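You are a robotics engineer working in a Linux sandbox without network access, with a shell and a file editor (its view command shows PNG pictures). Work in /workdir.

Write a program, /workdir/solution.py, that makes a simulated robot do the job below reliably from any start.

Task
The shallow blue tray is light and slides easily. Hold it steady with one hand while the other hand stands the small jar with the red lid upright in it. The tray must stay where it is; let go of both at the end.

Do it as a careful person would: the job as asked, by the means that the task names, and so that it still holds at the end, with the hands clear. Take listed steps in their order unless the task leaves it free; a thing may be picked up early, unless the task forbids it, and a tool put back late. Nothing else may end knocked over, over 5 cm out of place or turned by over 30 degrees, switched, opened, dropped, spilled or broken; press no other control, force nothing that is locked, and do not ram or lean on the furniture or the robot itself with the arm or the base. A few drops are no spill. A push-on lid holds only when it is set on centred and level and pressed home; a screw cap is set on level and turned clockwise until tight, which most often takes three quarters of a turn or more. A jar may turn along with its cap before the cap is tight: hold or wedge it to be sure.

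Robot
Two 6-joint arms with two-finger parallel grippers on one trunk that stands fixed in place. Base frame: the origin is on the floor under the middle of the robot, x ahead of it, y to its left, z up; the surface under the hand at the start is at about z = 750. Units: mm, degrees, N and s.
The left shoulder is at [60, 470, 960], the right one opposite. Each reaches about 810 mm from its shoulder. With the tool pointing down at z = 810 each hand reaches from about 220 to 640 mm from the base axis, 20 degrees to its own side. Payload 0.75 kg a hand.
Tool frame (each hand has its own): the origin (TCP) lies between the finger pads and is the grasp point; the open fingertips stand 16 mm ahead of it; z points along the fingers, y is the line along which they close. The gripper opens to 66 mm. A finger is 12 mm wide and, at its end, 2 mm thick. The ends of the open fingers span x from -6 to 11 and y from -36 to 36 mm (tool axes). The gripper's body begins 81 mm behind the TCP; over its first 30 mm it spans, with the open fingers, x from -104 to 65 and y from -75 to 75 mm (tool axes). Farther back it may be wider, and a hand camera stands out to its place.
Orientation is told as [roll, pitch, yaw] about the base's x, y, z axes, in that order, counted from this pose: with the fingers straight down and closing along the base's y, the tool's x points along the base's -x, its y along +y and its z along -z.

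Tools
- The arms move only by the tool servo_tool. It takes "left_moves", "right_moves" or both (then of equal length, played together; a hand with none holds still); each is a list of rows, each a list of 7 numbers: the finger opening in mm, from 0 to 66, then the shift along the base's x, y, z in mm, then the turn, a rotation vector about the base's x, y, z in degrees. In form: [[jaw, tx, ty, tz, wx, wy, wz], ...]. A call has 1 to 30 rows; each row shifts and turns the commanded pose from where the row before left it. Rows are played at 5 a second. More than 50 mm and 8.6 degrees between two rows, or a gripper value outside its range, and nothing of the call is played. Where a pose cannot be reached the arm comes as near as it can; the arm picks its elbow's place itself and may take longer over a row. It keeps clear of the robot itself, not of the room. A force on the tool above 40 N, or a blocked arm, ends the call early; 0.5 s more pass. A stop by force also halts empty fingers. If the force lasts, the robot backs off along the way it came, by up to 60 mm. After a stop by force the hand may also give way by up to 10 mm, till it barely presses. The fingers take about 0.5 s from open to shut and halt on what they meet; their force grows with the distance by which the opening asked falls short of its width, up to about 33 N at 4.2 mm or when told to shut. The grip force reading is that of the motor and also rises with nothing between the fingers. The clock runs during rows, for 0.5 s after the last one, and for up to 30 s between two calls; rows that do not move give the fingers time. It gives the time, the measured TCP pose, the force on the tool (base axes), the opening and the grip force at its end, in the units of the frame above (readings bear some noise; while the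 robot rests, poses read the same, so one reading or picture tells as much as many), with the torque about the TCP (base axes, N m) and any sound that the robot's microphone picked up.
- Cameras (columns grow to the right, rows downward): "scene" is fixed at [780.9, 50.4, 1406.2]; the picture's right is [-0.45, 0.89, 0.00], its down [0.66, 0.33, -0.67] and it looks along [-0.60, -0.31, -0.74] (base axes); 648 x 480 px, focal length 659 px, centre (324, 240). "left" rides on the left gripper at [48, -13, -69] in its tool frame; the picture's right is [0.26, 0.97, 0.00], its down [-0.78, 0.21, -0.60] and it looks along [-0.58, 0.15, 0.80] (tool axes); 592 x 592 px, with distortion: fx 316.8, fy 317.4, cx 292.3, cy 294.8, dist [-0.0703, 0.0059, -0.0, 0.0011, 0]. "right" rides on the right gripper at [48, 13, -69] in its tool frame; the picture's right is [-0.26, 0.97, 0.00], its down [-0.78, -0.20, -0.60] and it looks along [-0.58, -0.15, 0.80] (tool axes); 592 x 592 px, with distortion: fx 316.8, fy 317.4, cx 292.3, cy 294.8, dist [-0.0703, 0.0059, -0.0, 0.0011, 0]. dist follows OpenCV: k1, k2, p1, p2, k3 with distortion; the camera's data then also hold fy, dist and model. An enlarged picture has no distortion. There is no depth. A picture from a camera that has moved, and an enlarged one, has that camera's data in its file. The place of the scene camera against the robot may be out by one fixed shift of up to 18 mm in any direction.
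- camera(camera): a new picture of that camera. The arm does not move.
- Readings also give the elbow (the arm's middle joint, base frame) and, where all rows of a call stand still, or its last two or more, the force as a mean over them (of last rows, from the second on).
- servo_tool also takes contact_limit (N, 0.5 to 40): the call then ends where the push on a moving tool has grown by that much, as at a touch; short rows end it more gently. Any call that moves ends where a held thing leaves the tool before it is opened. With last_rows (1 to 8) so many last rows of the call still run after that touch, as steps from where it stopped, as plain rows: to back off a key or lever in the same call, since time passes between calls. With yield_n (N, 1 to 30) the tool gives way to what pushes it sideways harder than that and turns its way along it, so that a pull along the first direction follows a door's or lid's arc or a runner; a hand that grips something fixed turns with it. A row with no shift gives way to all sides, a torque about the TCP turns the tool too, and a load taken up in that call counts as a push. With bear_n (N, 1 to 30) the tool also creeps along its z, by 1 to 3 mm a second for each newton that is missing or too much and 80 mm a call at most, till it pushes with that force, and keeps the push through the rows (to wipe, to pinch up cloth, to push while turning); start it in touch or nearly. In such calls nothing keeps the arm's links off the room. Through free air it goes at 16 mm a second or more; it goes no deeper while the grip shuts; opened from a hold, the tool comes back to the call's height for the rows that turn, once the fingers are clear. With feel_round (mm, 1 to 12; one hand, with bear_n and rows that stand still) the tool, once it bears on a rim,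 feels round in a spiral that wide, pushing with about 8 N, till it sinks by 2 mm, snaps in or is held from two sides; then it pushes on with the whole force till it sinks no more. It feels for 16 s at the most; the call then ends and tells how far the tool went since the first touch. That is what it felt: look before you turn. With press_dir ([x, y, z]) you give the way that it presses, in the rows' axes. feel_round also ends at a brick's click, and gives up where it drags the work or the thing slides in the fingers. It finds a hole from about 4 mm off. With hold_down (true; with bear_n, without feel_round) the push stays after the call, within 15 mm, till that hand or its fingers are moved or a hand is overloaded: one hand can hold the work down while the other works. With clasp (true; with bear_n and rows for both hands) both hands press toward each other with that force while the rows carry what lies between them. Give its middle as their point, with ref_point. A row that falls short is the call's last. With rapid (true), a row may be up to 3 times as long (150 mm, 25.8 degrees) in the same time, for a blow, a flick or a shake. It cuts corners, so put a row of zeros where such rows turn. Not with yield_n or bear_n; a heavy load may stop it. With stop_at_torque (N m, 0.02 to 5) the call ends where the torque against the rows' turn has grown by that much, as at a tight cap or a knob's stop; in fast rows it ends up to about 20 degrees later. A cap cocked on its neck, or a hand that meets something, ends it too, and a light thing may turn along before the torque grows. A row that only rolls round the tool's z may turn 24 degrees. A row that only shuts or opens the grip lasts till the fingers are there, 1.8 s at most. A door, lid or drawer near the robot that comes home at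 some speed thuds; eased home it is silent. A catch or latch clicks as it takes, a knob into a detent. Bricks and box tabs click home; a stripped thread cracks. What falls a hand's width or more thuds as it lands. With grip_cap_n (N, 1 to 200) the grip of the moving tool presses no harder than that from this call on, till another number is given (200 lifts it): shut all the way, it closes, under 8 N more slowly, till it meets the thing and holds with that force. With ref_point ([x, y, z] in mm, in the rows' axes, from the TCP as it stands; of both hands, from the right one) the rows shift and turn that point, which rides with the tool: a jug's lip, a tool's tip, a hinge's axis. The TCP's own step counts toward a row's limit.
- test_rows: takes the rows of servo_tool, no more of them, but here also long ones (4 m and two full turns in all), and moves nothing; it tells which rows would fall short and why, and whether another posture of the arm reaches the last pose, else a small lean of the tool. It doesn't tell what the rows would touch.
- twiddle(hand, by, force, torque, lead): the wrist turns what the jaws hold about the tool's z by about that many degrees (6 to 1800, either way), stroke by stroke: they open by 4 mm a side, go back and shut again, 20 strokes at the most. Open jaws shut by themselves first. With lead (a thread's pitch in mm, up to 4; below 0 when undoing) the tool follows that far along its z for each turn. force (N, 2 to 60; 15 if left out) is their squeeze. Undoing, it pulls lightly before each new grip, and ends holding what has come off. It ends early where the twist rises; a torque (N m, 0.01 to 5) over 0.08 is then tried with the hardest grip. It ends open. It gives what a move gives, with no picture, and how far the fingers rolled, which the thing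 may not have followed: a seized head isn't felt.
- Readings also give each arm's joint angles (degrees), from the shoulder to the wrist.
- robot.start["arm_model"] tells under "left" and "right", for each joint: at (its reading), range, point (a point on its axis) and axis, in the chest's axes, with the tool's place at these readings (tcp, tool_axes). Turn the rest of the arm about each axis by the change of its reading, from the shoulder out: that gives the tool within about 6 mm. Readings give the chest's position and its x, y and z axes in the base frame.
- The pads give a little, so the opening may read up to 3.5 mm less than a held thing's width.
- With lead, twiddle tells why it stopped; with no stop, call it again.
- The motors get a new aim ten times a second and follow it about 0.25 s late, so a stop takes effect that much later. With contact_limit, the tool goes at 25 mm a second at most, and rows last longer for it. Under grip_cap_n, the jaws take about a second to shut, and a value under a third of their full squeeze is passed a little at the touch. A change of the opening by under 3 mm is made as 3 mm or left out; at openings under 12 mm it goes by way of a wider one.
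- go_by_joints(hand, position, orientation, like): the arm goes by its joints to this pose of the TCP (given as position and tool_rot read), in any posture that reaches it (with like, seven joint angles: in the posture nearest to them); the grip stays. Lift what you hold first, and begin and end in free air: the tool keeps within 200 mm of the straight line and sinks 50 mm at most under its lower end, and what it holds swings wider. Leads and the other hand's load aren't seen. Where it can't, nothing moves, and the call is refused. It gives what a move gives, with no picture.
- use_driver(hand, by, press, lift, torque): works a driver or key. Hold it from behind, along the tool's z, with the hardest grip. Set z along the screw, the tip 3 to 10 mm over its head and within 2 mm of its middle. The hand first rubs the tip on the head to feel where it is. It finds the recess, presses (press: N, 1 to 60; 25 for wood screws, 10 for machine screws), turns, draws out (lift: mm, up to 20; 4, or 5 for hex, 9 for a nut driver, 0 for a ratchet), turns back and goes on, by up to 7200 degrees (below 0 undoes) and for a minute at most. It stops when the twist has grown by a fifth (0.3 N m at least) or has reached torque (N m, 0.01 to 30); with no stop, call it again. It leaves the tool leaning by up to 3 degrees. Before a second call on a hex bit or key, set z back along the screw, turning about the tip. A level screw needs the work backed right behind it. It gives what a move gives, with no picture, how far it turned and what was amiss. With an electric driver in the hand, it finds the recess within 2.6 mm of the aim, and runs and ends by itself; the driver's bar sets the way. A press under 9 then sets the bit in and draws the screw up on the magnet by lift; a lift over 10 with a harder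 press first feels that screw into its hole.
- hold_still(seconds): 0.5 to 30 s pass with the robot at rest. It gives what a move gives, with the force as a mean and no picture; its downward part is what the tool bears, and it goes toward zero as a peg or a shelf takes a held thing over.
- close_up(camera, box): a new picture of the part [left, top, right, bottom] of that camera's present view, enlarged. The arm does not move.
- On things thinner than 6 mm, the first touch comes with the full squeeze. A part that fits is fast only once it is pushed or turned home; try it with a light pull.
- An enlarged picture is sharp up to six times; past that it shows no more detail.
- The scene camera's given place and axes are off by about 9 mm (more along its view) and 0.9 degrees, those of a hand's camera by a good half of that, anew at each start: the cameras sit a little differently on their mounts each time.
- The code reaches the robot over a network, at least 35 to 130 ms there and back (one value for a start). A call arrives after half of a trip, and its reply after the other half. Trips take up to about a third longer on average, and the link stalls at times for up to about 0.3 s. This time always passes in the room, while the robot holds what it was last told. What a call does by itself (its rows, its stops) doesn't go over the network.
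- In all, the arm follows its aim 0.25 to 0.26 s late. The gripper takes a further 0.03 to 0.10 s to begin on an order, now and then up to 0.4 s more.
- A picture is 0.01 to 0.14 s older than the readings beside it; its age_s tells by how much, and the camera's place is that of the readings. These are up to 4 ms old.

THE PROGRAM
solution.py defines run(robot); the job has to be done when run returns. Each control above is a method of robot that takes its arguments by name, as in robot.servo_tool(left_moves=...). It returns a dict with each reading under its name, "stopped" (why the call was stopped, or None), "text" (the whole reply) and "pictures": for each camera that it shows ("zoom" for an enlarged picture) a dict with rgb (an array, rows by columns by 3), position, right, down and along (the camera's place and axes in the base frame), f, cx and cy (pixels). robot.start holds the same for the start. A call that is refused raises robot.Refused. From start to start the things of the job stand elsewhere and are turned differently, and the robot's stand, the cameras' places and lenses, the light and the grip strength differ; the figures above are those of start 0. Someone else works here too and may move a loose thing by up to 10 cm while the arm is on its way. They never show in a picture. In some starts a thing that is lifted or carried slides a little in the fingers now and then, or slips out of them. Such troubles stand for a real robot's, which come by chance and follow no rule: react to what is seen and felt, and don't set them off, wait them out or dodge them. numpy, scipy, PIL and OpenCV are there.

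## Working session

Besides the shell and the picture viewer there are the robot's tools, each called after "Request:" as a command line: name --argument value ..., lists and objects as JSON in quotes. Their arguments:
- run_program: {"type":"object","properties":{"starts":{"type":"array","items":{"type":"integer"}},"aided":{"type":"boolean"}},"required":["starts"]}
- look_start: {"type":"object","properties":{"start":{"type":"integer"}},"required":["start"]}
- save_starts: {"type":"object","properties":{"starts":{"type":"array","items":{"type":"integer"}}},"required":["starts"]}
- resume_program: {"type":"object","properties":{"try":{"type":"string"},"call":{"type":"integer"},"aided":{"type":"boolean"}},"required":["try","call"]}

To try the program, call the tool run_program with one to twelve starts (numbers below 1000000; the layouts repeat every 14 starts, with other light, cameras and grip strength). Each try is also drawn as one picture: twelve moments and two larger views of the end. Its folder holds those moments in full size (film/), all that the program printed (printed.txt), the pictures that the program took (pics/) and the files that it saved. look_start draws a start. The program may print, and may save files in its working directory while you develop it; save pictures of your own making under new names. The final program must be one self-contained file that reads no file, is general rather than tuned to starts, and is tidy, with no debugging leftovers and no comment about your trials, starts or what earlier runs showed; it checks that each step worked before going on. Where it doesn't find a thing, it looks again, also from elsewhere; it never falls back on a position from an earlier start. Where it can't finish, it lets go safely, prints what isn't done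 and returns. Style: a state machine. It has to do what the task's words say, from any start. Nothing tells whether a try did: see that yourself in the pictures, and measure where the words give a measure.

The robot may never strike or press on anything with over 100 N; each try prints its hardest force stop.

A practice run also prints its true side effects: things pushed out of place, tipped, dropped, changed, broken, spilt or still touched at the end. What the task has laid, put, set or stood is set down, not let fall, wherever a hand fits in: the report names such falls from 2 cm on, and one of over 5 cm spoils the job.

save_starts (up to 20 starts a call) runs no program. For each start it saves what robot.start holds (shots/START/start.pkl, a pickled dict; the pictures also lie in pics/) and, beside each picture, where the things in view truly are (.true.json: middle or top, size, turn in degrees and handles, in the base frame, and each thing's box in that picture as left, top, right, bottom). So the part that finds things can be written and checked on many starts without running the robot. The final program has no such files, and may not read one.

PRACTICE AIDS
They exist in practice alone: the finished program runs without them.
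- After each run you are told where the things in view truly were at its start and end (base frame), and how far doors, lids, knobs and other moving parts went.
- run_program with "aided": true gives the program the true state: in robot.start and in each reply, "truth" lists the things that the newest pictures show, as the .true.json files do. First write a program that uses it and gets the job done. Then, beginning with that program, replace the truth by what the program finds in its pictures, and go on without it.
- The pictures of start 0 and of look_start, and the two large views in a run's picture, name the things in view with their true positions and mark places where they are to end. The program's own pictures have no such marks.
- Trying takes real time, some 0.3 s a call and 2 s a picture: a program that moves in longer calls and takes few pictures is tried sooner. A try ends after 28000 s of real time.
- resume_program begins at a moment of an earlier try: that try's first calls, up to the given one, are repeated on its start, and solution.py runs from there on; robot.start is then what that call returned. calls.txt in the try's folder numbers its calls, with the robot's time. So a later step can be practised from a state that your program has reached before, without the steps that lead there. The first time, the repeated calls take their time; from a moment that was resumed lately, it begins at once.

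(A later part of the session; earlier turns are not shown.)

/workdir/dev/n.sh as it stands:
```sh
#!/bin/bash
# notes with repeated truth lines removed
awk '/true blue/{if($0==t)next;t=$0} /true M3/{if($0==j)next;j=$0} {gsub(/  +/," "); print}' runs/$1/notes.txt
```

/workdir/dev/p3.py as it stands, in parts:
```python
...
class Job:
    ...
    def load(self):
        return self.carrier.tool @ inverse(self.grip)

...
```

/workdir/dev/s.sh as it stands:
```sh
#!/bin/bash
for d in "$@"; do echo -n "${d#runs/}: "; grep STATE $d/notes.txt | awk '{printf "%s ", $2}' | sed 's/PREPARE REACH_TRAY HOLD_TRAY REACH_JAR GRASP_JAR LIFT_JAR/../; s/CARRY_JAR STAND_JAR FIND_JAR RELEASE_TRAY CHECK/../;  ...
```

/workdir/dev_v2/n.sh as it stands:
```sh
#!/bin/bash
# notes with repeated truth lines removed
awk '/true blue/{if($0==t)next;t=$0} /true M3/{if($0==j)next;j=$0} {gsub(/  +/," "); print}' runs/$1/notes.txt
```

Request:
run_program --starts '[0,1,2,3,4,5,6,7,8,9]' --aided true

```text
start 0: the program ran to its end; ended at 83 s after 60 calls; force stops 0; side effects: none; picture: runs/015_start0/film.png
truly, at the start (base frame, mm): blue motor tray middle [446.0, -45.0, 767.0], turned 77.0 degrees; M3 parts jar middle [480.0, -223.0, 777.0], turned -90.0 degrees; blue motor tray top [446.0, -45.0, 752.0], turned 77.0 degrees; blue jar lid middle [480.0, -343.0, 802.0], turned -90.0 degrees; M2 parts jar middle [480.0, -343.0, 777.0], turned -90.0 degrees; red jar lid middle [480.0, -223.0, 802.0], turned -90.0 degrees; yellow battery middle [645.0, -350.0, 768.0], turned -90.0 degrees; yellow battery black lead middle [643.0, -451.0, 758.0]; yellow battery red lead middle [651.0, -451.0, 762.0]; battery checker middle [665.0, -250.0, 766.0], turned 0.0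 degrees; yellow battery plug middle [649.0, -526.0, 754.0], turned -180.0 degrees; charge lead plug middle [712.0, -286.0, 754.0], turned -180.0 degrees; blue battery middle [735.0, -350.0, 766.0], turned -90.0 degrees; blue battery black lead middle [733.0, -451.0, 758.0]; blue battery red lead middle [741.0, -451.0, 761.0]; charge lead middle [737.0, -231.0, 753.0]
truly, at the end (base frame, mm): blue motor tray middle [447.0, -45.0, 767.0], turned 77.0 degrees; M3 parts jar middle [443.0, -63.0, 779.0], turned -88.0 degrees; blue motor tray top [447.0, -45.0, 752.0], turned 77.0 degrees; blue jar lid middle [480.0, -343.0, 802.0], turned -90.0 degrees; M2 parts jar middle [480.0, -343.0, 777.0], turned -90.0 degrees; red jar lid middle [443.0, -63.0, 804.0], turned -88.0 degrees; yellow battery middle [645.0, -350.0, 768.0], turned -90.0 degrees; battery checker middle [665.0, -250.0, 766.0], turned 0.0 degrees; circuit board middle [675.0, 205.0, 756.0], turned -84.0 degrees; circuit board middle [675.0, 130.0, 756.0], turned -98.0 degrees; radio pitch stick middle [726.0, -136.0, 814.0], turned to -0.0 degrees (shut -25.0, open 25.0); charge lead plug middle [712.0, -286.0, 754.0], turned -180.0 degrees; yellow battery black lead middle [643.0, -451.0, 758.0]; radio roll gimbal middle [726.0, -136.0, 788.0], turned to 0.0 degrees (shut -25.0, open 25.0); yellow battery red lead middle [651.0, -451.0, 762.0]; charge lead middle [737.0, -231.0, 753.0]
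truly, parts that move: radio beeper switch turns from -20 (shut) to 20 (open) degrees: -20 at the start, -20 to -20 on the way, -20 at the end; radio roll gimbal turns from -25 (shut) to 25 (open) degrees: 0 at the start, 0 to 0 on the way, 0 at the end; radio pitch stick turns from -25 (shut) to 25 (open) degrees: -0 at the start, -0 to -0 on the way, -0 at the end; radio yaw gimbal turns from -25 (shut) to 25 (open) degrees: 0 at the start, 0 to 0 on the way, 0 at the end
The jar stands in the tray, and both hands are clear.

start 1: the program ran to its end; ended at 90 s after 59 calls; force stops 0; side effects: none; picture: runs/015_start1/film.png
truly, at the start (base frame, mm): blue motor tray middle [315.0, 177.0, 767.0], turned 51.0 degrees; M3 parts jar middle [322.0, -90.0, 777.0], turned -90.0 degrees; blue motor tray top [315.0, 177.0, 752.0], turned 51.0 degrees; red jar lid middle [322.0, -90.0, 802.0], turned -90.0 degrees; blue jar lid middle [322.0, -210.0, 802.0], turned -90.0 degrees; M2 parts jar middle [322.0, -210.0, 777.0], turned -90.0 degrees; circuit board middle [575.0, 255.0, 756.0], turned -84.0 degrees; circuit board middle [575.0, 180.0, 756.0], turned -98.0 degrees; parts dish middle [585.0, 102.0, 762.0], turned -90.0 degrees; radio throttle stick middle [614.0, 6.0, 811.0], turned to -25.0 degrees (shut -25.0, open 25.0); radio pitch stick middle [626.0, -86.0, 814.0], turned to -0.0 degrees (shut -25.0, open 25.0); battery checker middle [565.0, -200.0, 766.0], turned 0.0 degrees; radio power button middle [622.0, -40.0, 792.0], slid to -0.0 (shut 0.0, open 2.0); radio yaw gimbal middle [626.0, 6.0, 788.0], turned to 0.0 degrees (shut -25.0, open 25.0); radio roll gimbal middle [626.0, -86.0, 788.0], turned to 0.0 degrees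 (shut -25.0, open 25.0); solder wire tube middle [701.0, 258.0, 757.0], turned -20.0 degrees
truly, at the end (base frame, mm): blue motor tray middle [315.0, 177.0, 767.0], turned 51.0 degrees; M3 parts jar middle [304.0, 165.0, 779.0], turned -142.0 degrees; red jar lid middle [304.0, 165.0, 804.0], turned -142.0 degrees; yellow battery middle [545.0, -300.0, 768.0], turned -90.0 degrees; battery checker middle [565.0, -200.0, 766.0], turned 0.0 degrees; circuit board middle [575.0, 180.0, 756.0], turned -98.0 degrees; charge lead plug middle [612.0, -236.0, 754.0], turned 180.0 degrees; yellow battery red lead middle [550.0, -401.0, 762.0]; yellow battery black lead middle [543.0, -401.0, 758.0]; parts dish middle [585.0, 102.0, 762.0], turned -90.0 degrees; blue battery middle [635.0, -300.0, 766.0], turned -90.0 degrees; circuit board middle [575.0, 255.0, 756.0], turned -84.0 degrees; charge lead middle [637.0, -181.0, 753.0]; radio throttle stick middle [614.0, 6.0, 811.0], turned to -25.0 degrees (shut -25.0, open 25.0); charge lead socket middle [662.0, -233.0, 754.0], turned 0.0 degrees; blue battery black lead middle [633.0, -402.0, 758.0]
truly, parts that move: radio throttle stick turns from -25 (shut) to 25 (open) degrees: -25 at the start, -25 to -25 on the way, -25 at the end; radio pitch stick turns from -25 (shut) to 25 (open) degrees: -0 at the start, -0 to -0 on the way, -0 at the end; radio power button slides from 0 (shut) to 2 (open) mm: -0 at the start, -0 to -0 on the way, -0 at the end; radio yaw gimbal turns from -25 (shut) to 25 (open) degrees: 0 at the start, 0 to 0 on the way, 0 at the end; radio roll gimbal turns from -25 (shut) to 25 (open) degrees: 0 at the start, 0 to 0 on the way, 0 at the end; radio arm switch turns from -20 (shut)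 to 20 (open) degrees: -20 at the start, -20 to -20 on the way, -20 at the end; radio beeper switch turns from -20 (shut) to 20 (open) degrees: -20 at the start, -20 to -20 on the way, -20 at the end; charger mode dial turns from -30 (shut) to 30 (open) degrees: 30 at the start, 30 to 30 on the way, 30 at the end
The jar stands in the tray, and both hands are clear.

start 2: the program ran to its end; ended at 109 s after 82 calls; force stops 0; side effects: none; picture: runs/015_start2/film.png
truly, at the start (base frame, mm): blue motor tray middle [492.0, 32.0, 767.0], turned 7.0 degrees; M3 parts jar middle [574.0, -90.0, 777.0], turned -90.0 degrees; blue motor tray top [492.0, 32.0, 752.0], turned 7.0 degrees; red jar lid middle [574.0, -90.0, 802.0], turned -90.0 degrees; blue jar lid middle [574.0, -210.0, 802.0], turned -90.0 degrees; M2 parts jar middle [574.0, -210.0, 777.0], turned -90.0 degrees; battery checker middle [665.0, -200.0, 766.0], turned 0.0 degrees; circuit board middle [675.0, 180.0, 756.0], turned -98.0 degrees; yellow battery middle [645.0, -300.0, 768.0], turned -90.0 degrees; parts dish middle [685.0, 102.0, 762.0], turned -90.0 degrees
truly, at the end (base frame, mm): blue motor tray middle [492.0, 32.0, 767.0], turned 7.0 degrees; M3 parts jar middle [468.0, 31.0, 779.0], turned -85.0 degrees; blue motor tray top [492.0, 32.0, 752.0], turned 7.0 degrees; blue jar lid middle [574.0, -210.0, 802.0], turned -90.0 degrees; M2 parts jar middle [574.0, -210.0, 777.0], turned -90.0 degrees; red jar lid middle [468.0, 31.0, 804.0], turned -85.0 degrees; yellow battery middle [645.0, -300.0, 768.0], turned -90.0 degrees; battery checker middle [665.0, -200.0, 766.0], turned 0.0 degrees; circuit board middle [675.0, 255.0, 756.0], turned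 -84.0 degrees; circuit board middle [675.0, 180.0, 756.0], turned -98.0 degrees; yellow battery black lead middle [643.0, -401.0, 758.0]; yellow battery red lead middle [650.0, -401.0, 762.0]; charge lead plug middle [712.0, -236.0, 754.0], turned 180.0 degrees; parts dish middle [685.0, 102.0, 762.0], turned -90.0 degrees; radio pitch stick middle [726.0, -86.0, 814.0], turned to -0.0 degrees (shut -25.0, open 25.0); blue battery middle [735.0, -300.0, 766.0], turned -90.0 degrees
truly, parts that move: radio throttle stick turns from -25 (shut) to 25 (open) degrees: -25 at the start, -25 to -25 on the way, -25 at the end; radio pitch stick turns from -25 (shut) to 25 (open) degrees: -0 at the start, -0 to -0 on the way, -0 at the end; radio roll gimbal turns from -25 (shut) to 25 (open) degrees: 0 at the start, 0 to 0 on the way, 0 at the end; radio beeper switch turns from -20 (shut) to 20 (open) degrees: -20 at the start, -20 to -20 on the way, -20 at the end; spare 2306 motor bell turns from 0 (shut) to 360 (open) degrees: -0 at the start, -0 to -0 on the way, -0 at the end; radio yaw gimbal turns from -25 (shut) to 25 (open) degrees: 0 at the start, 0 to 0 on the way, 0 at the end; radio power button slides from 0 (shut) to 2 (open) mm: -0 at the start, -0 to -0 on the way, -0 at the end; radio arm switch turns from -20 (shut) to 20 (open) degrees: -20 at the start, -20 to -20 on the way, -20 at the end
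REACH_TRAY: the left hand has no free way
LIFT_JAR: the jar has slid in the fingers
The jar stands in the tray, and both hands are clear.

start 3: the program ran to its end; ended at 85 s after 65 calls; force stops 0; side effects: none; picture: runs/015_start3/film.png
truly, at the start (base frame, mm): blue motor tray middle [397.0, 138.0, 767.0], turned 163.0 degrees; M3 parts jar middle [430.0, -78.0, 777.0], turned -90.0 degrees; blue motor tray top [397.0, 138.0, 752.0], turned 163.0 degrees; red jar lid middle [430.0, -78.0, 802.0], turned -90.0 degrees; blue jar lid middle [430.0, -198.0, 802.0], turned -90.0 degrees; M2 parts jar middle [430.0, -198.0, 777.0], turned -90.0 degrees; battery checker middle [615.0, -250.0, 766.0], turned 0.0 degrees; radio pitch stick middle [676.0, -136.0, 814.0], turned to -0.0 degrees (shut -25.0, open 25.0); radio throttle stick middle [664.0, -44.0, 811.0], turned to -25.0 degrees (shut -25.0, open 25.0); radio power button middle [672.0, -90.0, 792.0], slid to -0.0 (shut 0.0, open 2.0); radio roll gimbal middle [676.0, -136.0, 788.0], turned to 0.0 degrees (shut -25.0, open 25.0); radio controller middle [678.0, -90.0, 774.0], turned -90.0 degrees; yellow battery middle [595.0, -350.0, 768.0], turned -90.0 degrees; radio yaw gimbal middle [676.0, -44.0, 788.0], turned to 0.0 degrees (shut -25.0, open 25.0); radio beeper switch middle [708.0, -148.0, 803.0], turned to -20.0 degrees (shut -20.0, open 20.0); parts dish middle [635.0, 52.0, 762.0], turned -90.0 degrees
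truly, at the end (base frame, mm): blue motor tray middle [399.0, 136.0, 767.0], turned 163.0 degrees; M3 parts jar middle [381.0, 146.0, 779.0], turned -57.0 degrees; blue motor tray top [399.0, 136.0, 752.0], turned 163.0 degrees; blue jar lid middle [430.0, -198.0, 802.0], turned -90.0 degrees; red jar lid middle [381.0, 146.0, 804.0], turned -57.0 degrees; M2 parts jar middle [430.0, -198.0, 777.0], turned -90.0 degrees; yellow battery middle [595.0, -350.0, 768.0], turned -90.0 degrees; battery checker middle [615.0, -250.0, 766.0], turned 0.0 degrees; circuit board middle [625.0, 205.0, 756.0], turned -84.0 degrees; circuit board middle [625.0, 130.0, 756.0], turned -98.0 degrees; radio pitch stick middle [676.0, -136.0, 814.0], turned to -0.0 degrees (shut -25.0, open 25.0); charge lead plug middle [662.0, -286.0, 754.0], turned 180.0 degrees; radio roll gimbal middle [676.0, -136.0, 788.0], turned to 0.0 degrees (shut -25.0, open 25.0); yellow battery black lead middle [593.0, -451.0, 758.0]; yellow battery red lead middle [600.0, -451.0, 762.0]; radio beeper switch middle [708.0, -148.0, 803.0], turned to -20.0 degrees (shut -20.0, open 20.0)
truly, parts that move: radio pitch stick turns from -25 (shut) to 25 (open) degrees: -0 at the start, -0 to -0 on the way, -0 at the end; radio throttle stick turns from -25 (shut) to 25 (open) degrees: -25 at the start, -25 to -25 on the way, -25 at the end; radio power button slides from 0 (shut) to 2 (open) mm: -0 at the start, -0 to -0 on the way, -0 at the end; radio roll gimbal turns from -25 (shut) to 25 (open) degrees: 0 at the start, 0 to 0 on the way, 0 at the end; radio yaw gimbal turns from -25 (shut) to 25 (open) degrees: 0 at the start, 0 to 0 on the way, 0 at the end; radio beeper switch turns from -20 (shut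) to 20 (open) degrees: -20 at the start, -20 to -20 on the way, -20 at the end; charger mode dial turns from -30 (shut) to 30 (open) degrees: 30 at the start, 30 to 30 on the way, 30 at the end; radio arm switch turns from -20 (shut) to 20 (open) degrees: -20 at the start, -20 to -20 on the way, -20 at the end
The jar stands in the tray, and both hands are clear.

start 4: the program ran to its end; ended at 85 s after 63 calls; force stops 0; side effects: none; picture: runs/015_start4/film.png
truly, at the start (base frame, mm): blue motor tray middle [413.0, -132.0, 767.0], turned 179.0 degrees; M3 parts jar middle [430.0, -225.0, 777.0], turned -90.0 degrees; blue motor tray top [413.0, -132.0, 752.0], turned 179.0 degrees; blue jar lid middle [430.0, -345.0, 802.0], turned -90.0 degrees; red jar lid middle [430.0, -225.0, 802.0], turned -90.0 degrees; M2 parts jar middle [430.0, -345.0, 777.0], turned -90.0 degrees; radio throttle stick middle [664.0, 6.0, 811.0], turned to -25.0 degrees (shut -25.0, open 25.0); parts dish middle [635.0, 102.0, 762.0], turned -90.0 degrees; radio power button middle [672.0, -40.0, 792.0], slid to -0.0 (shut 0.0, open 2.0); radio pitch stick middle [676.0, -86.0, 814.0], turned to -0.0 degrees (shut -25.0, open 25.0); radio yaw gimbal middle [676.0, 6.0, 788.0], turned to 0.0 degrees (shut -25.0, open 25.0); radio controller middle [678.0, -40.0, 774.0], turned -90.0 degrees; radio roll gimbal middle [676.0, -86.0, 788.0], turned to 0.0 degrees (shut -25.0, open 25.0); yellow battery middle [595.0, -300.0, 768.0], turned -90.0 degrees; circuit board middle [625.0, 180.0, 756.0], turned -98.0 degrees; battery checker middle [615.0, -200.0, 766.0], turned 0.0 degrees
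truly, at the end (base frame, mm): blue motor tray middle [415.0, -133.0, 767.0], turned 179.0 degrees; M3 parts jar middle [436.0, -134.0, 779.0], turned -40.0 degrees; blue motor tray top [415.0, -133.0, 752.0], turned 179.0 degrees; blue jar lid middle [430.0, -345.0, 802.0], turned -90.0 degrees; red jar lid middle [436.0, -134.0, 804.0], turned -40.0 degrees; M2 parts jar middle [430.0, -345.0, 777.0], turned -90.0 degrees; yellow battery middle [595.0, -300.0, 768.0], turned -90.0 degrees; battery checker middle [615.0, -200.0, 766.0], turned 0.0 degrees; circuit board middle [625.0, 255.0, 756.0], turned -84.0 degrees; circuit board middle [625.0, 180.0, 756.0], turned -98.0 degrees; yellow battery black lead middle [593.0, -401.0, 758.0]; yellow battery red lead middle [601.0, -401.0, 762.0]; charge lead plug middle [662.0, -236.0, 754.0], turned -180.0 degrees; parts dish middle [635.0, 102.0, 762.0], turned -90.0 degrees; blue battery middle [685.0, -300.0, 766.0], turned -90.0 degrees; charge lead middle [687.0, -181.0, 753.0]
truly, parts that move: radio throttle stick turns from -25 (shut) to 25 (open) degrees: -25 at the start, -25 to -25 on the way, -25 at the end; radio power button slides from 0 (shut) to 2 (open) mm: -0 at the start, -0 to -0 on the way, -0 at the end; radio pitch stick turns from -25 (shut) to 25 (open) degrees: -0 at the start, -0 to -0 on the way, -0 at the end; radio yaw gimbal turns from -25 (shut) to 25 (open) degrees: 0 at the start, 0 to 0 on the way, 0 at the end; radio roll gimbal turns from -25 (shut) to 25 (open) degrees: 0 at the start, 0 to 0 on the way, 0 at the end; charger mode dial turns from -30 (shut) to 30 (open) degrees: 30 at the start, 30 to 30 on the way, 30 at the end; charger start button slides from 0 (shut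) to 2 (open) mm: -0 at the start, -0 to -0 on the way, -0 at the end; charger stop button slides from 0 (shut) to 2 (open) mm: -0 at the start, -0 to -0 on the way, -0 at the end
The jar stands in the tray, and both hands are clear.

start 5: the program ran to its end; ended at 91 s after 76 calls; force stops 0; side effects: none; picture: runs/015_start5/film.png
truly, at the start (base frame, mm): blue motor tray middle [375.0, 174.0, 767.0], turned -110.0 degrees; M3 parts jar middle [395.0, -90.0, 777.0], turned -90.0 degrees; blue motor tray top [375.0, 174.0, 752.0], turned -110.0 degrees; red jar lid middle [395.0, -90.0, 802.0], turned -90.0 degrees; blue jar lid middle [395.0, -210.0, 802.0], turned -90.0 degrees; M2 parts jar middle [395.0, -210.0, 777.0], turned -90.0 degrees; battery checker middle [615.0, -200.0, 766.0], turned 0.0 degrees; radio pitch stick middle [676.0, -86.0, 814.0], turned to -0.0 degrees (shut -25.0, open 25.0); radio throttle stick middle [664.0, 6.0, 811.0], turned to -25.0 degrees (shut -25.0, open 25.0); yellow battery middle [595.0, -300.0, 768.0], turned -90.0 degrees; radio power button middle [672.0, -40.0, 792.0], slid to -0.0 (shut 0.0, open 2.0); radio roll gimbal middle [676.0, -86.0, 788.0], turned to 0.0 degrees (shut -25.0, open 25.0); radio controller middle [678.0, -40.0, 774.0], turned -90.0 degrees; circuit board middle [625.0, 255.0, 756.0], turned -84.0 degrees; circuit board middle [625.0, 180.0, 756.0], turned -98.0 degrees; radio yaw gimbal middle [676.0, 6.0, 788.0], turned to 0.0 degrees (shut -25.0, open 25.0)
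truly, at the end (base frame, mm): blue motor tray middle [375.0, 173.0, 767.0], turned -110.0 degrees; M3 parts jar middle [395.0, -90.0, 777.0], turned -90.0 degrees; blue motor tray top [375.0, 173.0, 752.0], turned -110.0 degrees; blue jar lid middle [395.0, -210.0, 802.0], turned -90.0 degrees; M2 parts jar middle [395.0, -210.0, 777.0], turned -90.0 degrees; parts dish middle [635.0, 102.0, 762.0], turned -90.0 degrees; red jar lid middle [395.0, -90.0, 802.0], turned -90.0 degrees; yellow battery middle [595.0, -300.0, 768.0], turned -90.0 degrees; battery checker middle [615.0, -200.0, 766.0], turned 0.0 degrees; yellow battery black lead middle [593.0, -401.0, 758.0]; radio controller middle [678.0, -40.0, 774.0], turned -90.0 degrees; yellow battery red lead middle [600.0, -401.0, 762.0]; charge lead plug middle [662.0, -236.0, 754.0], turned 180.0 degrees; blue battery middle [685.0, -300.0, 766.0], turned -90.0 degrees; charge lead middle [687.0, -181.0, 753.0]; charge lead socket middle [712.0, -233.0, 754.0], turned 0.0 degrees
truly, parts that move: radio pitch stick turns from -25 (shut) to 25 (open) degrees: -0 at the start, -0 to -0 on the way, -0 at the end; radio throttle stick turns from -25 (shut) to 25 (open) degrees: -25 at the start, -25 to -25 on the way, -25 at the end; radio power button slides from 0 (shut) to 2 (open) mm: -0 at the start, -0 to -0 on the way, -0 at the end; radio roll gimbal turns from -25 (shut) to 25 (open) degrees: 0 at the start, 0 to 0 on the way, 0 at the end; radio yaw gimbal turns from -25 (shut) to 25 (open) degrees: 0 at the start, 0 to 0 on the way, 0 at the end; radio beeper switch turns from -20 (shut) to 20 (open) degrees: -20 at the start, -20 to -20 on the way, -20 at the end; charger mode dial turns from -30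 (shut) to 30 (open) degrees: 30 at the start, 30 to 30 on the way, 30 at the end; charger start button slides from 0 (shut) to 2 (open) mm: -0 at the start, -0 to -0 on the way, -0 at the end
REACH_JAR: the jar isn't seen where it was
REACH_JAR: the jar isn't seen where it was
REACH_JAR: the jar isn't seen where it was
REACH_JAR: the jar isn't seen where it was
REACH_JAR: the jar isn't seen where it was
REACH_JAR: the jar isn't seen where it was
REACH_JAR: the jar isn't seen where it was
REACH_JAR: the jar isn't seen where it was
Not done: the jar hasn't been seen standing upright in the tray.

start 6: the program ran to its end; ended at 93 s after 58 calls; force stops 0; side effects: none; picture: runs/015_start6/film.png
truly, at the start (base frame, mm): blue motor tray middle [365.0, -8.0, 767.0], turned -180.0 degrees; M3 parts jar middle [380.0, -142.0, 777.0], turned -90.0 degrees; blue motor tray top [365.0, -8.0, 752.0], turned -180.0 degrees; blue jar lid middle [380.0, -262.0, 802.0], turned -90.0 degrees; red jar lid middle [380.0, -142.0, 802.0], turned -90.0 degrees; M2 parts jar middle [380.0, -262.0, 777.0], turned -90.0 degrees; yellow battery middle [545.0, -300.0, 768.0], turned -90.0 degrees; radio throttle stick middle [614.0, 6.0, 811.0], turned to -25.0 degrees (shut -25.0, open 25.0); battery checker middle [565.0, -200.0, 766.0], turned 0.0 degrees; parts dish middle [585.0, 102.0, 762.0], turned -90.0 degrees; circuit board middle [575.0, 180.0, 756.0], turned -98.0 degrees; radio pitch stick middle [626.0, -86.0, 814.0], turned to -0.0 degrees (shut -25.0, open 25.0); radio yaw gimbal middle [626.0, 6.0, 788.0], turned to 0.0 degrees (shut -25.0, open 25.0); radio power button middle [622.0, -40.0, 792.0], slid to -0.0 (shut 0.0, open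 2.0); charge lead plug middle [612.0, -236.0, 754.0], turned 180.0 degrees; radio arm switch middle [659.0, 18.0, 803.0], turned to -20.0 degrees (shut -20.0, open 20.0)
truly, at the end (base frame, mm): blue motor tray middle [368.0, -9.0, 767.0], turned -179.0 degrees; M3 parts jar middle [387.0, -6.0, 779.0], turned -93.0 degrees; blue motor tray top [368.0, -9.0, 752.0], turned -179.0 degrees; blue jar lid middle [380.0, -262.0, 802.0], turned -90.0 degrees; M2 parts jar middle [380.0, -262.0, 777.0], turned -90.0 degrees; yellow battery middle [545.0, -300.0, 768.0], turned -90.0 degrees; circuit board middle [575.0, 255.0, 756.0], turned -84.0 degrees; battery checker middle [565.0, -200.0, 766.0], turned 0.0 degrees; circuit board middle [575.0, 180.0, 756.0], turned -98.0 degrees; red jar lid middle [387.0, -6.0, 804.0], turned -93.0 degrees; yellow battery red lead middle [550.0, -401.0, 762.0]; charge lead plug middle [612.0, -236.0, 754.0], turned 180.0 degrees; yellow battery black lead middle [543.0, -401.0, 758.0]; radio pitch stick middle [626.0, -86.0, 814.0], turned to -0.0 degrees (shut -25.0, open 25.0); blue battery middle [635.0, -300.0, 766.0], turned -90.0 degrees; parts dish middle [585.0, 102.0, 762.0], turned -90.0 degrees
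truly, parts that move: radio throttle stick turns from -25 (shut) to 25 (open) degrees: -25 at the start, -25 to -25 on the way, -25 at the end; radio pitch stick turns from -25 (shut) to 25 (open) degrees: -0 at the start, -0 to -0 on the way, -0 at the end; radio yaw gimbal turns from -25 (shut) to 25 (open) degrees: 0 at the start, 0 to 0 on the way, 0 at the end; radio power button slides from 0 (shut) to 2 (open) mm: -0 at the start, -0 to -0 on the way, -0 at the end; radio arm switch turns from -20 (shut) to 20 (open) degrees: -20 at the start, -20 to -20 on the way, -20 at the end; radio roll gimbal turns from -25 (shut) to 25 (open) degrees: 0 at the start, 0 to 0 on the way, 0 at the end; radio beeper switch turns from -20 (shut) to 20 (open) degrees: -20 at the start, -20 to -20 on the way, -20 at the end
The jar stands in the tray, and both hands are clear.

start 7: the program ran to its end; ended at 92 s after 64 calls; force stops 0; side effects: none; picture: runs/015_start7/film.png
truly, at the start (base frame, mm): blue motor tray middle [448.0, 28.0, 767.0], turned -143.0 degrees; M3 parts jar middle [430.0, -150.0, 777.0], turned -90.0 degrees; blue motor tray top [448.0, 28.0, 752.0], turned -143.0 degrees; blue jar lid middle [430.0, -270.0, 802.0], turned -90.0 degrees; M2 parts jar middle [430.0, -270.0, 777.0], turned -90.0 degrees; red jar lid middle [430.0, -150.0, 802.0], turned -90.0 degrees; yellow battery middle [595.0, -300.0, 768.0], turned -90.0 degrees; yellow battery black lead middle [593.0, -401.0, 758.0]; yellow battery red lead middle [601.0, -401.0, 762.0]; battery checker middle [615.0, -200.0, 766.0], turned 0.0 degrees; charge lead plug middle [662.0, -236.0, 754.0], turned -180.0 degrees; blue battery middle [685.0, -300.0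, 766.0], turned -90.0 degrees; yellow battery plug middle [599.0, -476.0, 754.0], turned -180.0 degrees; radio pitch stick middle [676.0, -86.0, 814.0], turned to -0.0 degrees (shut -25.0, open 25.0); blue battery black lead middle [683.0, -401.0, 758.0]; blue battery red lead middle [691.0, -401.0, 761.0]
truly, at the end (base frame, mm): blue motor tray middle [450.0, 27.0, 767.0], turned -143.0 degrees; M3 parts jar middle [441.0, 16.0, 779.0], turned -83.0 degrees; blue motor tray top [450.0, 27.0, 752.0], turned -143.0 degrees; blue jar lid middle [430.0, -270.0, 802.0], turned -90.0 degrees; M2 parts jar middle [430.0, -270.0, 777.0], turned -90.0 degrees; yellow battery middle [595.0, -300.0, 768.0], turned -90.0 degrees; red jar lid middle [441.0, 16.0, 804.0], turned -83.0 degrees; battery checker middle [615.0, -200.0, 766.0], turned 0.0 degrees; circuit board middle [625.0, 255.0, 756.0], turned -84.0 degrees; circuit board middle [625.0, 180.0, 756.0], turned -98.0 degrees; yellow battery black lead middle [593.0, -401.0, 758.0]; yellow battery red lead middle [601.0, -401.0, 762.0]; charge lead plug middle [662.0, -236.0, 754.0], turned -180.0 degrees; parts dish middle [635.0, 102.0, 762.0], turned -90.0 degrees; blue battery middle [685.0, -300.0, 766.0], turned -90.0 degrees; charge lead middle [687.0, -181.0, 753.0]
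truly, parts that move: radio pitch stick turns from -25 (shut) to 25 (open) degrees: -0 at the start, -0 to -0 on the way, -0 at the end; charger mode dial turns from -30 (shut) to 30 (open) degrees: 30 at the start, 30 to 30 on the way, 30 at the end; spare 2306 motor bell turns from 0 (shut) to 360 (open) degrees: -0 at the start, -0 to -0 on the way, -0 at the end; radio throttle stick turns from -25 (shut) to 25 (open) degrees: -25 at the start, -25 to -25 on the way, -25 at the end; radio yaw gimbal turns from -25 (shut) to 25 (open) degrees: 0 at the start, 0 to 0 on the way, 0 at the end; radio power button slides from 0 (shut) to 2 (open) mm: -0 at the start, -0 to -0 on the way, -0 at the end; radio arm switch turns from -20 (shut) to 20 (open) degrees: -20 at the start, -20 to -20 on the way, -20 at the end; radio roll gimbal turns from -25 (shut) to 25 (open) degrees: 0 at the start, 0 to 0 on the way, 0 at the end
REACH_JAR: the jar isn't seen where it was
The jar stands in the tray, and both hands are clear.

start 8: the program ran to its end; ended at 108 s after 86 calls; force stops 0; side effects: none; picture: runs/015_start8/film.png
truly, at the start (base frame, mm): blue motor tray middle [519.0, -53.0, 767.0], turned -126.0 degrees; M3 parts jar middle [480.0, -239.0, 777.0], turned -90.0 degrees; blue motor tray top [519.0, -53.0, 752.0], turned -126.0 degrees; red jar lid middle [480.0, -239.0, 802.0], turned -90.0 degrees; blue jar lid middle [480.0, -359.0, 802.0], turned -90.0 degrees; M2 parts jar middle [480.0, -359.0, 777.0], turned -90.0 degrees; yellow battery middle [645.0, -350.0, 768.0], turned -90.0 degrees; battery checker middle [665.0, -250.0, 766.0], turned 0.0 degrees; yellow battery black lead middle [643.0, -451.0, 758.0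]; radio pitch stick middle [726.0, -136.0, 814.0], turned to -0.0 degrees (shut -25.0, open 25.0); yellow battery red lead middle [650.0, -451.0, 762.0]; parts dish middle [685.0, 52.0, 762.0], turned -90.0 degrees; circuit board middle [675.0, 130.0, 756.0], turned -98.0 degrees; charge lead plug middle [712.0, -286.0, 754.0], turned 180.0 degrees; radio throttle stick middle [714.0, -44.0, 811.0], turned to -25.0 degrees (shut -25.0, open 25.0); radio roll gimbal middle [726.0, -136.0, 788.0], turned to 0.0 degrees (shut -25.0, open 25.0)
truly, at the end (base frame, mm): blue motor tray middle [520.0, -53.0, 767.0], turned -126.0 degrees; M3 parts jar middle [508.0, -65.0, 779.0], turned -64.0 degrees; blue motor tray top [520.0, -53.0, 752.0], turned -126.0 degrees; blue jar lid middle [480.0, -359.0, 802.0], turned -90.0 degrees; M2 parts jar middle [480.0, -359.0, 777.0], turned -90.0 degrees; red jar lid middle [508.0, -65.0, 804.0], turned -64.0 degrees; yellow battery middle [645.0, -350.0, 768.0], turned -90.0 degrees; battery checker middle [665.0, -250.0, 766.0], turned 0.0 degrees; circuit board middle [675.0, 205.0, 756.0], turned -84.0 degrees; circuit board middle [675.0, 130.0, 756.0], turned -98.0 degrees; radio pitch stick middle [726.0, -136.0, 814.0], turned to -0.0 degrees (shut -25.0, open 25.0); charge lead plug middle [712.0, -286.0, 754.0], turned 180.0 degrees; radio roll gimbal middle [726.0, -136.0, 788.0], turned to 0.0 degrees (shut -25.0, open 25.0); yellow battery black lead middle [643.0, -451.0, 758.0]; yellow battery red lead middle [650.0, -451.0, 762.0]; radio power button middle [722.0, -90.0, 792.0], slid to -0.0 (shut 0.0, open 2.0)
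truly, parts that move: radio pitch stick turns from -25 (shut) to 25 (open) degrees: -0 at the start, -0 to -0 on the way, -0 at the end; radio throttle stick turns from -25 (shut) to 25 (open) degrees: -25 at the start, -25 to -25 on the way, -25 at the end; radio roll gimbal turns from -25 (shut) to 25 (open) degrees: 0 at the start, 0 to 0 on the way, 0 at the end; radio power button slides from 0 (shut) to 2 (open) mm: -0 at the start, -0 to -0 on the way, -0 at the end; radio beeper switch turns from -20 (shut) to 20 (open) degrees: -20 at the start, -20 to -20 on the way, -20 at the end; radio yaw gimbal turns from -25 (shut) to 25 (open) degrees: 0 at the start, 0 to 0 on the way, 0 at the end; radio arm switch turns from -20 (shut) to 20 (open) degrees: -20 at the start, -20 to -20 on the way, -20 at the end
LIFT_JAR: the jar has slid in the fingers
The jar stands in the tray, and both hands are clear.

start 9: the program ran to its end; ended at 86 s after 63 calls; force stops 0; side effects: none; picture: runs/015_start9/film.png
truly, at the start (base frame, mm): blue motor tray middle [454.0, 175.0, 767.0], turned -150.0 degrees; M3 parts jar middle [430.0, 8.0, 777.0], turned -90.0 degrees; blue motor tray top [454.0, 175.0, 752.0], turned -150.0 degrees; blue jar lid middle [430.0, -112.0, 802.0], turned -90.0 degrees; red jar lid middle [430.0, 8.0, 802.0], turned -90.0 degrees; M2 parts jar middle [430.0, -112.0, 777.0], turned -90.0 degrees; circuit board middle [625.0, 305.0, 756.0], turned -84.0 degrees; circuit board middle [625.0, 230.0, 756.0], turned -98.0 degrees; battery checker middle [615.0, -150.0, 766.0], turned 0.0 degrees; radio pitch stick middle [676.0, -36.0, 814.0], turned to -0.0 degrees (shut -25.0, open 25.0); soldering iron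 middle [763.0, 420.0, 790.0], turned 0.0 degrees; radio throttle stick middle [664.0, 56.0, 811.0], turned to -25.0 degrees (shut -25.0, open 25.0); soldering iron cord middle [659.0, 556.0, 756.0]; radio power button middle [672.0, 10.0, 792.0], slid to -0.0 (shut 0.0, open 2.0); radio roll gimbal middle [676.0, -36.0, 788.0], turned to 0.0 degrees (shut -25.0, open 25.0); yellow battery middle [595.0, -250.0, 768.0], turned -90.0 degrees
truly, at the end (base frame, mm): blue motor tray middle [455.0, 174.0, 767.0], turned -150.0 degrees; M3 parts jar middle [440.0, 165.0, 779.0], turned -28.0 degrees; blue motor tray top [455.0, 174.0, 752.0], turned -150.0 degrees; red jar lid middle [440.0, 165.0, 804.0], turned -28.0 degrees; blue jar lid middle [430.0, -112.0, 802.0], turned -90.0 degrees; M2 parts jar middle [430.0, -112.0, 777.0], turned -90.0 degrees; yellow battery middle [595.0, -250.0, 768.0], turned -90.0 degrees; circuit board middle [625.0, 230.0, 756.0], turned -98.0 degrees; circuit board middle [625.0, 305.0, 756.0], turned -84.0 degrees; yellow battery black lead middle [593.0, -351.0, 758.0]; yellow battery red lead middle [600.0, -351.0, 762.0]; battery checker middle [615.0, -150.0, 766.0], turned 0.0 degrees; parts dish middle [635.0, 152.0, 762.0], turned -90.0 degrees; charge lead plug middle [662.0, -186.0, 754.0], turned 180.0 degrees; yellow battery plug middle [599.0, -426.0, 754.0], turned -180.0 degrees; blue battery middle [685.0, -250.0, 766.0], turned -90.0 degrees
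truly, parts that move: radio pitch stick turns from -25 (shut) to 25 (open) degrees: -0 at the start, -0 to -0 on the way, -0 at the end; radio throttle stick turns from -25 (shut) to 25 (open) degrees: -25 at the start, -25 to -25 on the way, -25 at the end; radio power button slides from 0 (shut) to 2 (open) mm: -0 at the start, -0 to -0 on the way, -0 at the end; radio roll gimbal turns from -25 (shut) to 25 (open) degrees: 0 at the start, 0 to 0 on the way, 0 at the end; radio yaw gimbal turns from -25 (shut) to 25 (open) degrees: 0 at the start, 0 to 0 on the way, 0 at the end; charger mode dial turns from -30 (shut) to 30 (open) degrees: 30 at the start, 30 to 30 on the way, 30 at the end; charger start button slides from 0 (shut) to 2 (open) mm: -0 at the start, -0 to -0 on the way, -0 at the end; charger stop button slides from 0 (shut) to 2 (open) mm: -0 at the start, -0 to -0 on the way, -0 at the end
REACH_JAR: the jar isn't seen where it was
The jar stands in the tray, and both hands are clear.
```

```bash
cd /workdir; grep MODE runs/015_*/notes.txt | tr '\n' ' '; bash dev/s.sh runs/015_* | cut -c1-260; bash dev/n.sh 015_start5 | grep -v true | sed -n '25,70p' | cut -c1-230
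```

```text
runs/015_start0/notes.txt:MODE 2 runs/015_start1/notes.txt:MODE 1 runs/015_start2/notes.txt:MODE 1 runs/015_start3/notes.txt:MODE 0 runs/015_start4/notes.txt:MODE 0 runs/015_start5/notes.txt:MODE 2 runs/015_start6/notes.txt:MODE 1 runs/015_start7/notes.txt:MODE 2 runs/015_start8/notes.txt:MODE 1 runs/015_start9/notes.txt:MODE 2 015_start0: PREPARE REACH_T HOLD_T REACH_J REACH_J GRASP_J LIFT_J .. slide 0.0 0.0 slide 0.1 0.1  [ 2.4 1.8 41.0] down 8 3 1 0 0 drift 0.55 none:1
015_start1: PREPARE REACH_T REACH_T HOLD_T REACH_J GRASP_J LIFT_J .. slide 0.0 0.0 slide 0.4 0.1  [-3.7 4.1 40.3] down 9 9 4 1 1 0 drift 0.74 none:4
015_start2: PREPARE REACH_T FIND_T REACH_T REACH_T HOLD_T REACH_J GRASP_J LIFT_J PUT_J_DOWN FIND_J REACH_J GRASP_J LIFT_J .. slide 10.5 2.9 slide 1.4 0.6  [ 7.6 -5.2 45.6]  [ 1.3 -3.0 44.7] down 7 4 2 0 -0 6 3 2 2 drift 0.46 none:1
015_start3: PREPARE REACH_T HOLD_T REACH_J REACH_J GRASP_J LIFT_J .. slide 0.3 0.1 slide 0.3 0.0  [10.2 -5.1 37.6]  [ 0.1 1.0 44.1] down 10 8 0 0 1 drift 1.98 none:0
015_start4: PREPARE REACH_T HOLD_T REACH_J REACH_J GRASP_J LIFT_J .. slide 0.9 0.4  [-1.1 7.9 45.9]  [ 1.7 0.8 41.9] down 5 3 1 1 drift 2.00 none:2
015_start5: PREPARE REACH_T HOLD_T REACH_J FIND_J REACH_J FIND_J REACH_J FIND_J REACH_J FIND_J REACH_J FIND_J REACH_J FIND_J REACH_J FIND_J REACH_J FIND_J GIVE_UP down  none:16
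015_start6: PREPARE REACH_T REACH_T HOLD_T REACH_J GRASP_J LIFT_J .. slide 0.1 0.2  [-5.4 -3.8 40.9]  [ 1. -0.6 41.6] down 7 3 0 -0 0 drift 2.61 none:2
015_start7: PREPARE REACH_T HOLD_T REACH_J FIND_J REACH_J GRASP_J LIFT_J .. slide 0.3 0.0 slide 0.5 0.1  [-7.9 -9.6 36.3]  [ 1.3 -2.5 43.4] down 6 3 0 0 -0 drift 2.12 none:2
015_start8: PREPARE REACH_T REACH_T HOLD_T REACH_J GRASP_J LIFT_J PUT_J_DOWN FIND_J REACH_J GRASP_J LIFT_J .. slide 11.1 3.5 slide 10.6 7.6 slide 10.6 7.8  [-4.6 3.1 43.1] down 8 6 3 -0 -0 -1 8 4 1 1 0 drift 1.03 none:1
015_start9: PREPARE REACH_T HOLD_T REACH_J FIND_J REACH_J GRASP_J LIFT_J .. slide 2.3 0.6 slide 2.3 0.6  [-7.4 0.5 26.3]  [-0.0 2.9 44.1] down 5 3 -1 -1 -1 drift 1.58 none:2
STATE REACH_JAR
carry 0.86 50.00 10.28 38.05 [-22. 0.]
 mv 20 t 31.30 r 13 66.00 [ 40.5 245.8 -112. 3.3 -39.7 10.8] -> [450.3, -11.0, 883.1] [-0.9, -49.7, 11.0] w 66.00 F [-7.8, -16.4, 3.6] 
 see 21 jar None
STATE FIND_JAR
 see 22 jar None
 mv 23 t 35.00 r 12 66.00 [ -37.6 -239.2 135. -1.3 38.5 -10.6] -> [411.3, -245.2, 1006.8] [0.1, -10.3, -1.2] w 66.00 F [1.1, 1.7, -10.1] 
 see 24 jar [431.62 -87.8 741.87] d [0. 0. 0.] [0. 0. 0.] q 1.00 1.00 1.00 9.19
STATE REACH_JAR
carry 0.92 50.00 -6.89 38.05 [-22. 0.]
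 mv 27 t 38.60 r 10 66.00 [ 20.4 157.2 -132.6 -4. -38.3 -5.9] -> [431.5, -92.6, 888.1] [-0.6, -50.1, -6.7] w 66.00 F [-6.7, -14.7, 2.8] 
 see 28 jar None
STATE FIND_JAR
 see 29 jar None
 mv 30 t 42.00 r 10 66.00 [ -19.9 -157.5 125.5 4.4 39.1 6.9] -> [411.9, -245.5, 999.2] [0.4, -9.2, -1.5] w 66.00 F [0.2, 1.3, -9.8] 
 see 31 jar [431.69 -87.61 742.01] d [0. 0. 0.] [0. 0. 0.] q 1.00 1.00 1.00 9.18
STATE REACH_JAR
carry 0.93 50.00 -7.40 38.05 [-22. 0.]
 mv 34 t 45.60 r 10 66.00 [ 19.7 157.4 -125. -4.6 -39.4 -6.3] -> [431.5, -93.0, 887.9] [-0.4, -49.9, -7.2] w 66.00 F [-6.8, -15.5, 2.9] 
 see 35 jar None
STATE FIND_JAR
 see 36 jar None
 mv 37 t 49.00 r 10 66.00 [ -19.9 -156.8 125.6 4.3 39. 7.2] -> [412.2, -244.1, 999.8] [0.3, -9.3, -1.4] w 66.00 F [3.1, 2.6, -6.6] 
 see 38 jar [431.67 -87.74 741.92] d [0. 0. 0.] [0. 0. 0.] q 1.00 1.00 1.00 9.17
STATE REACH_JAR
carry 0.93 50.00 -8.00 38.05 [-22. 0.]
 mv 41 t 52.50 r 10 66.00 [ 19.4 155.9 -125.8 -4.8 -39.3 -6.9] -> [432.1, -93.5, 887.1] [-0.5, -50.6, -7.9] w 66.00 F [-7.6, -14.6, 3.0] 
 see 42 jar None
STATE FIND_JAR
 see 43 jar None
 mv 44 t 56.00 r 10 66.00 [ -20.4 -156.1 126.3 4.8 39.6 8.1] -> [411.4, -245.4, 1000.1] [0.5, -9.1, -1.4] w 66.00 F [0.0, 1.7, -9.3] 
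 see 45 jar [431.67 -87.69 741.98] d [0. 0. 0.] [0. 0. 0.] q 1.00 1.00 1.00 9.20
STATE REACH_JAR
carry 0.92 50.00 -5.71 38.05 [-22. 0.]
 mv 48 t 59.60 r 10 66.00 [ 20.3 157. -125.8 -4.1 -39.5 -4.8] -> [429.9, -92.8, 888.4] [-0.4, -49.8, -5.6] w 66.00 F [-5.6, -15.1, 3.8] 
 see 49 jar None
STATE FIND_JAR
 see 50 jar None
 mv 51 t 63.00 r 10 66.00 [ -18.5 -157.5 125.1 3.9 39. 5.7] -> [412.5, -246.0, 1000.3] [0.3, -9.3, -1.6] w 66.00 F [0.6, 2.2, -9.4] 
 see 52 jar [431.7 -87.6 742.02] d [0. 0. 0.] [0. 0. 0.] q 1.00 1.00 1.00 9.17
STATE REACH_JAR
carry 0.93 50.00 -8.19 38.05 [-22. 0.]
 mv 55 t 66.60 r 10 66.00 [ 19.2 157.9 -126. -4.9 -39.3 -7. ] -> [432.1, -91.8, 887.5] [-0.6, -50.0, -7.7] w 66.00 F [-6.8, -15.2, 2.9] 
 see 56 jar None
STATE FIND_JAR
 see 57 jar None
```

View /workdir/runs/015_start5/fits.jpg

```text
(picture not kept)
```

```bash
cd /workdir; bash dev/n.sh 015_start2 | grep -v true | sed -n '1,24p' | cut -c1-230; cat dev/t12.py; cat dev/t3.py; python3 - <<'EOF'
import pickle,glob
s=pickle.load(open(sorted(glob.glob('/workdir/shots/*/start.pkl'))[0],'rb'))
print(s['arm_model']['right'])
EOF
```

```text
STATE PREPARE
 mv 1 t 3.50 l 14 66.00 [133.7 117.4 51.2 -1.2 -63. 0.1] -> [463.7, 249.4, 1079.3] [0.3, -61.7, -1.6] w 66.10 F [9.5, -9.4, 0.6] 
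mount left [-1.02 -1.4 -9.2 ] 1.00
 mv 3 t 7.30 r 14 66.00 [ 138.2 -108.9 56.9 1.1 -63.1 0. ] -> [464.2, -248.8, 1079.8] [-1.0, -61.7, 2.0] w 66.10 F [10.0, 12.2, 2.1] 
mount right [-2.72 2.95 10.67] 0.94
MODE 1
STATE REACH_TRAY
 mv 6 t 11.80 r 12 66.00 [-51.7 1.2 -92. -0.9 52.5 -1.6] -> [407.6, -251.8, 995.4] [-0.3, -10.3, -0.5] w 66.10 F [-12.9, -8.3, -6.0] 
STATE FIND_TRAY
 see 7 tray None
 mv 8 t 15.30 l 12 66.00 [-49.7 -3.1 -91.8 1.2 52.5 1.5] -> [410.4, 250.0, 996.2] [0.4, -10.1, 0.2] w 66.10 F [-13.2, 8.3, -5.2] 
 see 9 tray [482.85 45.26 758.4 ] d [0. 0. 0.] [0. 0. 0.] q 0.98 1.00 1.00 2.34
STATE REACH_TRAY
 mv 10 t 22.40 l 21 66.00 [ 138.1 -176.6 -122. -27.1 23. 97.2] -> [546.0, 73.8, 869.7] [0.5, 28.1, 97.8] w 66.10 F [-23.2, 13.7, 0.1] 
 see 11 tray [496.39 20.1 757.97] d [ 10.1 -26.51 7.91] [-4.79 0.45 5.71] q 0.90 1.00 1.00 0.49
STATE REACH_TRAY
 mv 12 t 25.40 l 4 66.00 [ 9. -14. 4.3 -1.5 -0.9 5. ] -> [556.3, 62.9, 874.5] [-0.3, 29.9, 102.6] w 66.10 F [-18.0, 13.6, 1.1] 
 see 13 tray [493.52 18. 757. ] d [ -2.86 -10.63 6.96] [-3.49 1.38 -0.44] q 0.92 1.00 1.00 0.87
STATE HOLD_TRAY
 mv 14 t 27.50 l 6 66.00 [ -2.5 -7.2 -55.2 -3.3 2.1 -0.5] -> [554.2, 51.0, 822.9] [2.5, 33.0, 103.5] w 66.10 F [-0.9, -0.7, 5.3] 
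 see 15 tray [495.69 23.23 758.57] d [2.14 5.12 1.58] [ 0.38 -0.07 0.46] q 0.91 1.00 1.00 0.41
 mv 16 t 29.40 l 6 66.00 [ 1.5 6.1 -26.2 0.4 -0.1 0.6] -> [554.7, 57.4, 796.3] [2.4, 32.6, 103.8] w 66.10 F [-5.3, 3.4, 5.0] 
 see 17 tray [497.07 24.87 758.27] d [ 1.29 1.66 -0.3 ] [-0.07 -0.3 0.22] q 0.96 1.00 1.00 0.52
pinch miss -2.63 -11.45 0.62
import sys
__name__='x';exec(open('dev/t3.py').read())
from multiprocessing import Pool
def one(a):
    s,k=a;rng=np.random.default_rng(100*s+k);T=truth(s)
    tray=on_table(T['blue motor tray']['centre'][:2]+rng.normal(0,9,2),T['blue motor tray']['yaw']+rng.normal(0,3));jar=on_table(T['M3 parts jar']['centre'][:2]+rng.normal(0,8,2));by=[on_table(T['M2 parts jar']['centre'][:2]+rng.normal(0,8,2))]
    h=plan_hold(L,R,tray,jar,by)
    if h is None: return 'H'
    hb=L.balls((tray@h.pinch)[None],0)[0]
    out=''
    for _ in range(3):
        while True:
            a=rng.uniform(0,6.28);j2=shifted(jar,rng.uniform(40,100)*np.array([np.cos(a),np.sin(a),0]))
            jb=jar_balls(j2[None])
            if gap_to_tray(jb,tray)[0]>5 and gap_to_jar(jb,by[0])[0]>10 and j2[0,3]>280 and j2[0,3]<T['M3 parts jar']['centre'][0]+100 and j2[0,3]<610: break
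        if plan_carry(R,carry_options(R,j2,tray,by),hb,by): out+='.'
        elif plan_hold(L,R,tray,j2,by): out+='r'
        elif plan_hold(R,L,tray,j2,by): out+='s'
        else: out+='X(%d,%d tray%d blue%d)'%(*j2[:2,3],gap_to_tray(jb,tray)[0],gap_to_jar(jb,by[0])[0])
    return out
for s in map(int,sys.argv[1:]): print(s,' '.join(one((s,k)) for k in range(6)),flush=True)
import pickle,json,time,sys
exec(open('dev/p1.py').read());exec(open('dev/p2.py').read())
np.set_printoptions(precision=0,suppress=True,linewidth=200)
def truth(s):
    T={}
    for c in ['scene','left','right']:
        for t in json.load(open(f'shots/{s}/pics/000_{c}.true.json'))['things']:
            if 'centre' in t: T[t['name']]=t
    return T
L=Arm('left',np.array([60,470,960.]));R=Arm('right',np.array([60,-470,960.]))
def desc(arm,T):
    y,r,p=Rotation.from_matrix(T[:3,:3]@FINGERS_DOWN).as_euler('ZXY',degrees=True)
    e,w,n=arm.joints(T[None]);f=unit(w-e);h=np.cross(f,T[:3,2])
    return 'yaw%4.0f lean%3.0f d%3.0f b%3.0f s%3.0f r%3.0f'%(y,-p,np.linalg.norm(w-arm.shoulder),angle_between(f,T[:3,2])[0],angle_between(h,n)[0],angle_between(h,T[:3,1])[0])
if __name__=='__main__':
  for s in range(14):
    T=truth(s);t0=time.time()
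    tray=on_table(T['blue motor tray']['centre'],T['blue motor tray']['yaw']);jar=on_table(T['M3 parts jar']['centre']);by=[on_table(T['M2 parts jar']['centre'])]
    p=plan_hold(L,R,tray,jar,by)
    if p is None: print(s,None);continue
    t1=time.time()-t0;p=p.pinch
    hb=L.balls((tray@p)[None],JAW_OFF_WALL)[0]
    c=plan_carry(R,carry_options(R,jar,tray,by),hb,by)
    print(s,'hold',apply(p,PINCH_POINT)[:2],desc(L,tray@p),'| pick',desc(R,c.pick@c.grip),'blue%3.0f'%gap_to_jar(R.balls((c.pick@c.grip)[None],66),by[0])[0],'| seat',(inverse(tray)@c.seat)[:2,3],desc(R,c.seat@c.grip),'gap',gap_to_balls(R.balls(np.array([shifted(c.seat@c.grip,h*UP) for h in (0,25,50)]+[shifted(c.pick@c.grip,h*UP) for h in (0,95)]),62),hb),'ret',plan_retreat(R,c.seat@c.grip,hb)[:3,3]-(c.seat@c.grip)[:3,3],'c%.1f %.1fs'%(c.cost,t1))
{'at': [15.16, 14.51, 0.0, 84.13, -0.07, 82.04, 15.02], 'range': [[-175.0, 175.0], [-104.0, 70.0], [0.0, 0.0], [2.0, 178.0], [-175.0, 175.0], [-105.0, 126.0], [-175.0, 175.0]], 'point': [[60.0, -470.0, -48.1], [60.0, -470.0, 0.0], [60.0, -470.0, 0.0], [188.2, -435.3, 275.5], [379.0, -383.5, 245.5], [474.4, -357.7, 230.5], [473.3, -358.1, 125.7]], 'axis': [[0.0, 0.0, 1.0], [-0.2616, 0.9652, 0.0], [0.0, 0.0, 0.0], [-0.2616, 0.9652, 0.0], [0.9542, 0.2586, -0.1502], [-0.2617, 0.9651, -0.0012], [-0.0111, -0.0042, -0.9999]], 'slides': [False, False, False, False, False, False, False], 'tcp': [472.3, -358.5, 30.7], 'tool_axes': [[-0.9999, -0.0019, 0.0104], [-0.0019, 1.0, -0.0042], [-0.0104, -0.0042, -0.9999]]}
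```

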